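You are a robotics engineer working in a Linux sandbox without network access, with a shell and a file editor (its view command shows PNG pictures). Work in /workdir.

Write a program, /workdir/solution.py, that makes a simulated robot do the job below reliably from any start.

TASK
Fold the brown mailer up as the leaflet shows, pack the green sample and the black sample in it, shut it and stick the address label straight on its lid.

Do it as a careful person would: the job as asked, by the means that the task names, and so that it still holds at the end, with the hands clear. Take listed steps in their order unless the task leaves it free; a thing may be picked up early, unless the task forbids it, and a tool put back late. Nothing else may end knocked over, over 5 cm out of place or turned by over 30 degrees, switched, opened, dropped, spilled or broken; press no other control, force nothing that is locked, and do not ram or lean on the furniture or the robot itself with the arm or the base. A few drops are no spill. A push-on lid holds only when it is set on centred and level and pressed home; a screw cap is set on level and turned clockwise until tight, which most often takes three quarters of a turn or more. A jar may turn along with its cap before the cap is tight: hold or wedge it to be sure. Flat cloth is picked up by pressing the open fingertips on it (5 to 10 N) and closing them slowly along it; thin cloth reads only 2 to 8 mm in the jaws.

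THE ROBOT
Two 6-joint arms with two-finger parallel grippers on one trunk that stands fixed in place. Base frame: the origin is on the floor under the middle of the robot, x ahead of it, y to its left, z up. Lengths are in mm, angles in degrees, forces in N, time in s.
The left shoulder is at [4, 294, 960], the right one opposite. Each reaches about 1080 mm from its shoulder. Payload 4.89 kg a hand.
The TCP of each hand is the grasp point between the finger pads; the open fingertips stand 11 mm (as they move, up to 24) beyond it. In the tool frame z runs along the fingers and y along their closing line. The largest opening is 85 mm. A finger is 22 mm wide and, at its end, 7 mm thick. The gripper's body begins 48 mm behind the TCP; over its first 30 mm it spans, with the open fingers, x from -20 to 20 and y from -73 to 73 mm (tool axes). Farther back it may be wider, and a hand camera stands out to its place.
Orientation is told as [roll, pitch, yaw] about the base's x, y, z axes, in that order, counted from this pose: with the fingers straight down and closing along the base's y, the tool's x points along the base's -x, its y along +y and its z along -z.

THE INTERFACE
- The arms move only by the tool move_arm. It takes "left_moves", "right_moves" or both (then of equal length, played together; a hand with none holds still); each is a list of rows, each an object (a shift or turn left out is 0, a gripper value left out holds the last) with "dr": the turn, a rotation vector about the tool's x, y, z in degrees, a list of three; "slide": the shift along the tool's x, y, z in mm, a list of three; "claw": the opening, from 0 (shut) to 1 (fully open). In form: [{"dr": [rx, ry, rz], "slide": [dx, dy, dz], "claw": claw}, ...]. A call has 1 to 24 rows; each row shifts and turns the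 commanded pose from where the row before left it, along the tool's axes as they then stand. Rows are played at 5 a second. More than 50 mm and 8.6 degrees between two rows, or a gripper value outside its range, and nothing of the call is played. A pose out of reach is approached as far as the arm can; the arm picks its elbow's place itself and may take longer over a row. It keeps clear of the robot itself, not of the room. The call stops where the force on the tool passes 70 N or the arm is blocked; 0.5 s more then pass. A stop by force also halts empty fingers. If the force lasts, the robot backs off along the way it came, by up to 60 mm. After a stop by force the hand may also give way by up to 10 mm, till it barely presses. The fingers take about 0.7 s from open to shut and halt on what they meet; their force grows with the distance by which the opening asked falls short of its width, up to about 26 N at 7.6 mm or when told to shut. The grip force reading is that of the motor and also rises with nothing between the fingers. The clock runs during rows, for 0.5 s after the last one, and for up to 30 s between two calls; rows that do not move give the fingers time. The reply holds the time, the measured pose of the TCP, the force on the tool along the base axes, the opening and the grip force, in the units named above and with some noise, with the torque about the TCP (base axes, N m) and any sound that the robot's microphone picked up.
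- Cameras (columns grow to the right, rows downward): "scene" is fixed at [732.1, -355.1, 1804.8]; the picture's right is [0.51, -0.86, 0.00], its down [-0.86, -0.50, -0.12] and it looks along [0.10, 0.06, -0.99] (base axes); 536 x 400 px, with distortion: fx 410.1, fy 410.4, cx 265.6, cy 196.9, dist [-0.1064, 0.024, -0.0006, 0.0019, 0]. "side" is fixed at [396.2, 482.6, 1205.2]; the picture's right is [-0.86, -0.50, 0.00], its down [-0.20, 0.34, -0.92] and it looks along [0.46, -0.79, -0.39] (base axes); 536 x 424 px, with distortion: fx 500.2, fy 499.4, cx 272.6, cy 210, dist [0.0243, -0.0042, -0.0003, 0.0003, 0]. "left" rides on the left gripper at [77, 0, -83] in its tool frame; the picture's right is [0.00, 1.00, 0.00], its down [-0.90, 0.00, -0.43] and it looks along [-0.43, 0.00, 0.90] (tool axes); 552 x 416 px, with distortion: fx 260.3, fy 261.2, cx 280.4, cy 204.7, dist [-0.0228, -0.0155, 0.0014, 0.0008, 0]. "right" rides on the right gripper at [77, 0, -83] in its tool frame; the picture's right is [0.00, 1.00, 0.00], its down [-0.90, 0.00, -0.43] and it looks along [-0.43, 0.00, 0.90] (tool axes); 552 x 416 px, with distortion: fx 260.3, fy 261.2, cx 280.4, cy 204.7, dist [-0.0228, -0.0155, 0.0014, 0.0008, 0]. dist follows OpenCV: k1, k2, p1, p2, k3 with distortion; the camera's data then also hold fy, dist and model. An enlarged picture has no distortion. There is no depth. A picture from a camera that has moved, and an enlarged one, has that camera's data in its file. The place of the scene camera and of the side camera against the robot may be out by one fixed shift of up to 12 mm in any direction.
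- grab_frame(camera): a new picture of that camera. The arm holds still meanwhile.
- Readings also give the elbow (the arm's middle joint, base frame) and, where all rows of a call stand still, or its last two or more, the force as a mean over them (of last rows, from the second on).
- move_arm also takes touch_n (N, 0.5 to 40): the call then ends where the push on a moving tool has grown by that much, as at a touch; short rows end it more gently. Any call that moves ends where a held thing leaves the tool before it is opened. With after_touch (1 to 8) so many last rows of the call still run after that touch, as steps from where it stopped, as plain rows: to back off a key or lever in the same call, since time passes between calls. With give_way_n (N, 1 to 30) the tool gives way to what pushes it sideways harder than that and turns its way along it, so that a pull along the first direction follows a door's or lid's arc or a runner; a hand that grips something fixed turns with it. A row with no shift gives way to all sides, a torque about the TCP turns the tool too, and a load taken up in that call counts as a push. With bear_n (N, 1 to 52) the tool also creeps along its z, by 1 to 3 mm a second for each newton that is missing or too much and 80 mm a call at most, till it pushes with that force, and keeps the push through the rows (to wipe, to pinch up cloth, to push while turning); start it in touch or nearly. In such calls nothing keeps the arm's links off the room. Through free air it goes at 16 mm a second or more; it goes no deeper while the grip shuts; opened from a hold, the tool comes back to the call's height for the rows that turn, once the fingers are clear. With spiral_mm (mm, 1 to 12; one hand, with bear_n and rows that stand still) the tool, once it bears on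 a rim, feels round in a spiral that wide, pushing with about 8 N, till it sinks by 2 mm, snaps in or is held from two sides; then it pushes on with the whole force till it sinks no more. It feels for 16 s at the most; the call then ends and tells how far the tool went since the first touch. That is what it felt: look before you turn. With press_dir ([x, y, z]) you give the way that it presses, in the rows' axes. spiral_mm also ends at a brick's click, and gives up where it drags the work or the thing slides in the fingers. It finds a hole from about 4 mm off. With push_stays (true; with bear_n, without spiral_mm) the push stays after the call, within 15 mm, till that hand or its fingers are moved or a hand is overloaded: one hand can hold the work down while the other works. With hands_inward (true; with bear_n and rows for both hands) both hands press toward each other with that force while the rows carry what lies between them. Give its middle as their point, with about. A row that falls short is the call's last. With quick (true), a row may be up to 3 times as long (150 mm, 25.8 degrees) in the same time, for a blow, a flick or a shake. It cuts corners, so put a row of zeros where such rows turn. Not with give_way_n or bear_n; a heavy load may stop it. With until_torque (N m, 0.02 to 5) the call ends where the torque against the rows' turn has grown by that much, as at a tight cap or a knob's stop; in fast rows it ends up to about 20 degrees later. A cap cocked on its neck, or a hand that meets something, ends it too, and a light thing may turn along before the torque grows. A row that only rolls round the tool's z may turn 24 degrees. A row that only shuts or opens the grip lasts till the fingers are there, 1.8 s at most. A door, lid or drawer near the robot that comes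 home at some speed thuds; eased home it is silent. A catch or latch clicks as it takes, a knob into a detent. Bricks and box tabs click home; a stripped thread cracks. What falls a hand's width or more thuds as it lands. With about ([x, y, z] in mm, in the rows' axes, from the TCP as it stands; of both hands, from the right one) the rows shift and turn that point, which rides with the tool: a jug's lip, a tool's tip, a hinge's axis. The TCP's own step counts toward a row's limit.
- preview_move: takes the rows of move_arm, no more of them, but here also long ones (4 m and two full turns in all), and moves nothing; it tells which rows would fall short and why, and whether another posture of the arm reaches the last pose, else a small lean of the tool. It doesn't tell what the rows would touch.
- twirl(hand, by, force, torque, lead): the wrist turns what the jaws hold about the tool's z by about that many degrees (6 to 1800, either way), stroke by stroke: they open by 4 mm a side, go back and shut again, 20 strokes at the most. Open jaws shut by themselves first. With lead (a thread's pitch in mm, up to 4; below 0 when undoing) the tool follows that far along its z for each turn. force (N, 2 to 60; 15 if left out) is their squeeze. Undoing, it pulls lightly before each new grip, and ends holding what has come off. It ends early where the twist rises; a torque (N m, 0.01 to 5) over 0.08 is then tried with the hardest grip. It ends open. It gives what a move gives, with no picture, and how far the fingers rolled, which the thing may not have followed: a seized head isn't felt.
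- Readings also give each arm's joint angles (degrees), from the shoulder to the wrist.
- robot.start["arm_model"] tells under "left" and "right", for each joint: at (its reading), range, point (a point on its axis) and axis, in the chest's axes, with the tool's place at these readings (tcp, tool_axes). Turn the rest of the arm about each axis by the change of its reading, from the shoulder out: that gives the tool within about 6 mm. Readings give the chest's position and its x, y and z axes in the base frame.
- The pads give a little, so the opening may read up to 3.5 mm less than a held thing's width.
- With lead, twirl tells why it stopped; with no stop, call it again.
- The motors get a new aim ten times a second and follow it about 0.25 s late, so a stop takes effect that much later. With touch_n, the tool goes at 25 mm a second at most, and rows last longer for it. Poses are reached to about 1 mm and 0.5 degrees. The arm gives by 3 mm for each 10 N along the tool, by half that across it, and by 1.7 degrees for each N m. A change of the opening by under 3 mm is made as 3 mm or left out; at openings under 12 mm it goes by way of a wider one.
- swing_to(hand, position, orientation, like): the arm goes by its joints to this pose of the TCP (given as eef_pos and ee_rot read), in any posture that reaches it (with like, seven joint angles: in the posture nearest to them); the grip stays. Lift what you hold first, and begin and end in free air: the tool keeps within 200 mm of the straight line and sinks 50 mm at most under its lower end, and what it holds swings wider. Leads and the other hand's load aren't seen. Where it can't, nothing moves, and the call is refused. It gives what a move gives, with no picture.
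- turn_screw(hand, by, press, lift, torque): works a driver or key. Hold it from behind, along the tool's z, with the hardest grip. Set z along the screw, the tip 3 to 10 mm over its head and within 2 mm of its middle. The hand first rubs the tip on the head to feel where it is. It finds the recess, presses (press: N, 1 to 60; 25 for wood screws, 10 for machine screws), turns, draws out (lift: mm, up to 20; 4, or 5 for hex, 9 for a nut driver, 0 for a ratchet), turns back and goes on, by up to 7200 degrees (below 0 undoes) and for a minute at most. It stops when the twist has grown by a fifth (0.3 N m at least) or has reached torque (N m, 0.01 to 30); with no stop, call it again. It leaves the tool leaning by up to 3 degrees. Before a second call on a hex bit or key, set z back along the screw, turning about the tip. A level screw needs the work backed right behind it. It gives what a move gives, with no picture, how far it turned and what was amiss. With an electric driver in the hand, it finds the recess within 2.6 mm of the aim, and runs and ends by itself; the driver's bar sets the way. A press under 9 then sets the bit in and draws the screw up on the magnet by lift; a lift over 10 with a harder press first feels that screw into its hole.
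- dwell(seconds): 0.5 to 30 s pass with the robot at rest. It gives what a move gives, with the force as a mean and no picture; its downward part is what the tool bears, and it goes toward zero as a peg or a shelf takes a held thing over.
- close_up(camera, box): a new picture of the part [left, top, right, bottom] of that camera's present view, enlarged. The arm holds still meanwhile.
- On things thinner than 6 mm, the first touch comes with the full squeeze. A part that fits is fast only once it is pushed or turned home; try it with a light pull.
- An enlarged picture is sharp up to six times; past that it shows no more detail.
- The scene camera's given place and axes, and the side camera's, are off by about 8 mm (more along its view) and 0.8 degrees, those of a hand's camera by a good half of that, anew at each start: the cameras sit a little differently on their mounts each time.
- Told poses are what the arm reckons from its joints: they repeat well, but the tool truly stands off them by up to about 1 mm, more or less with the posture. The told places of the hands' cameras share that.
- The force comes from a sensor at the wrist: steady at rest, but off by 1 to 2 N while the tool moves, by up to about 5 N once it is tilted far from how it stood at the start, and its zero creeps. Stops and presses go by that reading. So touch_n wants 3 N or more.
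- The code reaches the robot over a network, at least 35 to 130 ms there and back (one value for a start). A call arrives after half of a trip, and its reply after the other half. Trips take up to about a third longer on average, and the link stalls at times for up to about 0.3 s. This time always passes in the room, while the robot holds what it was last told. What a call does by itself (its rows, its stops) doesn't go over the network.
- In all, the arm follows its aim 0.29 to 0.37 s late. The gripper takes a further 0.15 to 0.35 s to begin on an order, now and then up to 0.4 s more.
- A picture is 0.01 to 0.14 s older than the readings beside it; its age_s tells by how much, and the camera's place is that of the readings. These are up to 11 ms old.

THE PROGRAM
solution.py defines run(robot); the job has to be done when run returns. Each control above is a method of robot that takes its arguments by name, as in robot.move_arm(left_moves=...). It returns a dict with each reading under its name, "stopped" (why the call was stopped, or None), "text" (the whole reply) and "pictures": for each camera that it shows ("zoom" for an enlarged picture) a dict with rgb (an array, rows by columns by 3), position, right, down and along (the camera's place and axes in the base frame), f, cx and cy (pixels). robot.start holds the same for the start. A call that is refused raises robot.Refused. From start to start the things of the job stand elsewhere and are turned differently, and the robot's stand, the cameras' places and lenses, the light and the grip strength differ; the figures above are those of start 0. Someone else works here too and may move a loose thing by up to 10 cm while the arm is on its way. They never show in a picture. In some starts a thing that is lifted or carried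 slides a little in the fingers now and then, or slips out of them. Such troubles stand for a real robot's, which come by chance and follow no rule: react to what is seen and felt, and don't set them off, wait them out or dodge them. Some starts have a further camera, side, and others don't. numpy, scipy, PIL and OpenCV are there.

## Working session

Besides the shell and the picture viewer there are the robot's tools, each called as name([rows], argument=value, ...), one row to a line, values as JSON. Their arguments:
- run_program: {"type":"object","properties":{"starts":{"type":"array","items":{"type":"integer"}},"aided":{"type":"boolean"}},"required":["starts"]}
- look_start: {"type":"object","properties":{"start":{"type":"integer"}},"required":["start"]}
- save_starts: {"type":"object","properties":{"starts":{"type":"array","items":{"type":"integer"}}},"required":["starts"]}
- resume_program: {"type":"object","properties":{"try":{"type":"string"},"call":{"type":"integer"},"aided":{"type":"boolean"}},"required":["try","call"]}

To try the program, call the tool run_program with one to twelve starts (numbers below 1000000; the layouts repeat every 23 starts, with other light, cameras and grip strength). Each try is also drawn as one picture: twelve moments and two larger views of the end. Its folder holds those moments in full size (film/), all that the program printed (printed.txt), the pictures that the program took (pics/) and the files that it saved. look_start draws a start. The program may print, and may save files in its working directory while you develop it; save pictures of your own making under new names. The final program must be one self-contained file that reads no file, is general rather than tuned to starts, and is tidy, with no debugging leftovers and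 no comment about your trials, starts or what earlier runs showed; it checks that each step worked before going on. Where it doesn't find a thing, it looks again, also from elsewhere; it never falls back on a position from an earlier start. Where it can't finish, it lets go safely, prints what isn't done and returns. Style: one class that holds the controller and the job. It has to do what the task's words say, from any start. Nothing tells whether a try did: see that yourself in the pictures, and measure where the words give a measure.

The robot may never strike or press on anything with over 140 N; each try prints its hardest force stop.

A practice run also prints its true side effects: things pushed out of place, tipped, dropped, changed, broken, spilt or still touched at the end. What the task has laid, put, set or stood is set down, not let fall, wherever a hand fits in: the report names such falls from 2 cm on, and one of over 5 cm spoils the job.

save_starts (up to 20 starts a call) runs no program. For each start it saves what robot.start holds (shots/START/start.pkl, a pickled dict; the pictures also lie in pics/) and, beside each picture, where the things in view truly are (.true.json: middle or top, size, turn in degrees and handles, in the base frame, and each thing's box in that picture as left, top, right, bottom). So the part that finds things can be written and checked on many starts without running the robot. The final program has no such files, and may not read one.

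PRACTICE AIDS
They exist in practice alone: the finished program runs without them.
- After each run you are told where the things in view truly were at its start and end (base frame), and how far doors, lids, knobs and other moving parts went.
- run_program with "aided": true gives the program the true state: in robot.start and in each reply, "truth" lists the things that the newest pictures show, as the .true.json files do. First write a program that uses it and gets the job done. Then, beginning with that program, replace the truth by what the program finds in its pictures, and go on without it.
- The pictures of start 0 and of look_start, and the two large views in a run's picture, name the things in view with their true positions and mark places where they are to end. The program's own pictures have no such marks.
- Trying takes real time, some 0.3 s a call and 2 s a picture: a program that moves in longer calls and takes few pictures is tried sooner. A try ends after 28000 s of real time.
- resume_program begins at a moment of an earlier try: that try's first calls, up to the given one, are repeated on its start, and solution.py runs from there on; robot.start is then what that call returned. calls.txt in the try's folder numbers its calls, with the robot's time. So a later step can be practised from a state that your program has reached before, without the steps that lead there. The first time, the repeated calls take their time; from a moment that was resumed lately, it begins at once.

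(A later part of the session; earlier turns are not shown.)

View /workdir/tmp/a.png

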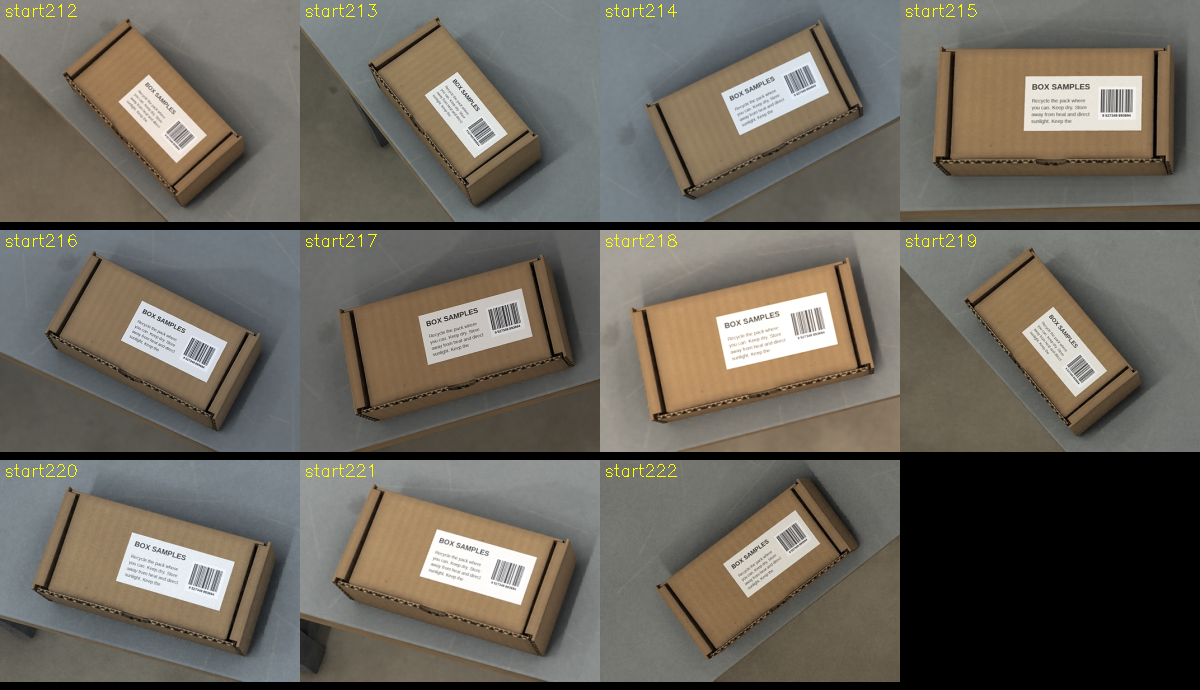

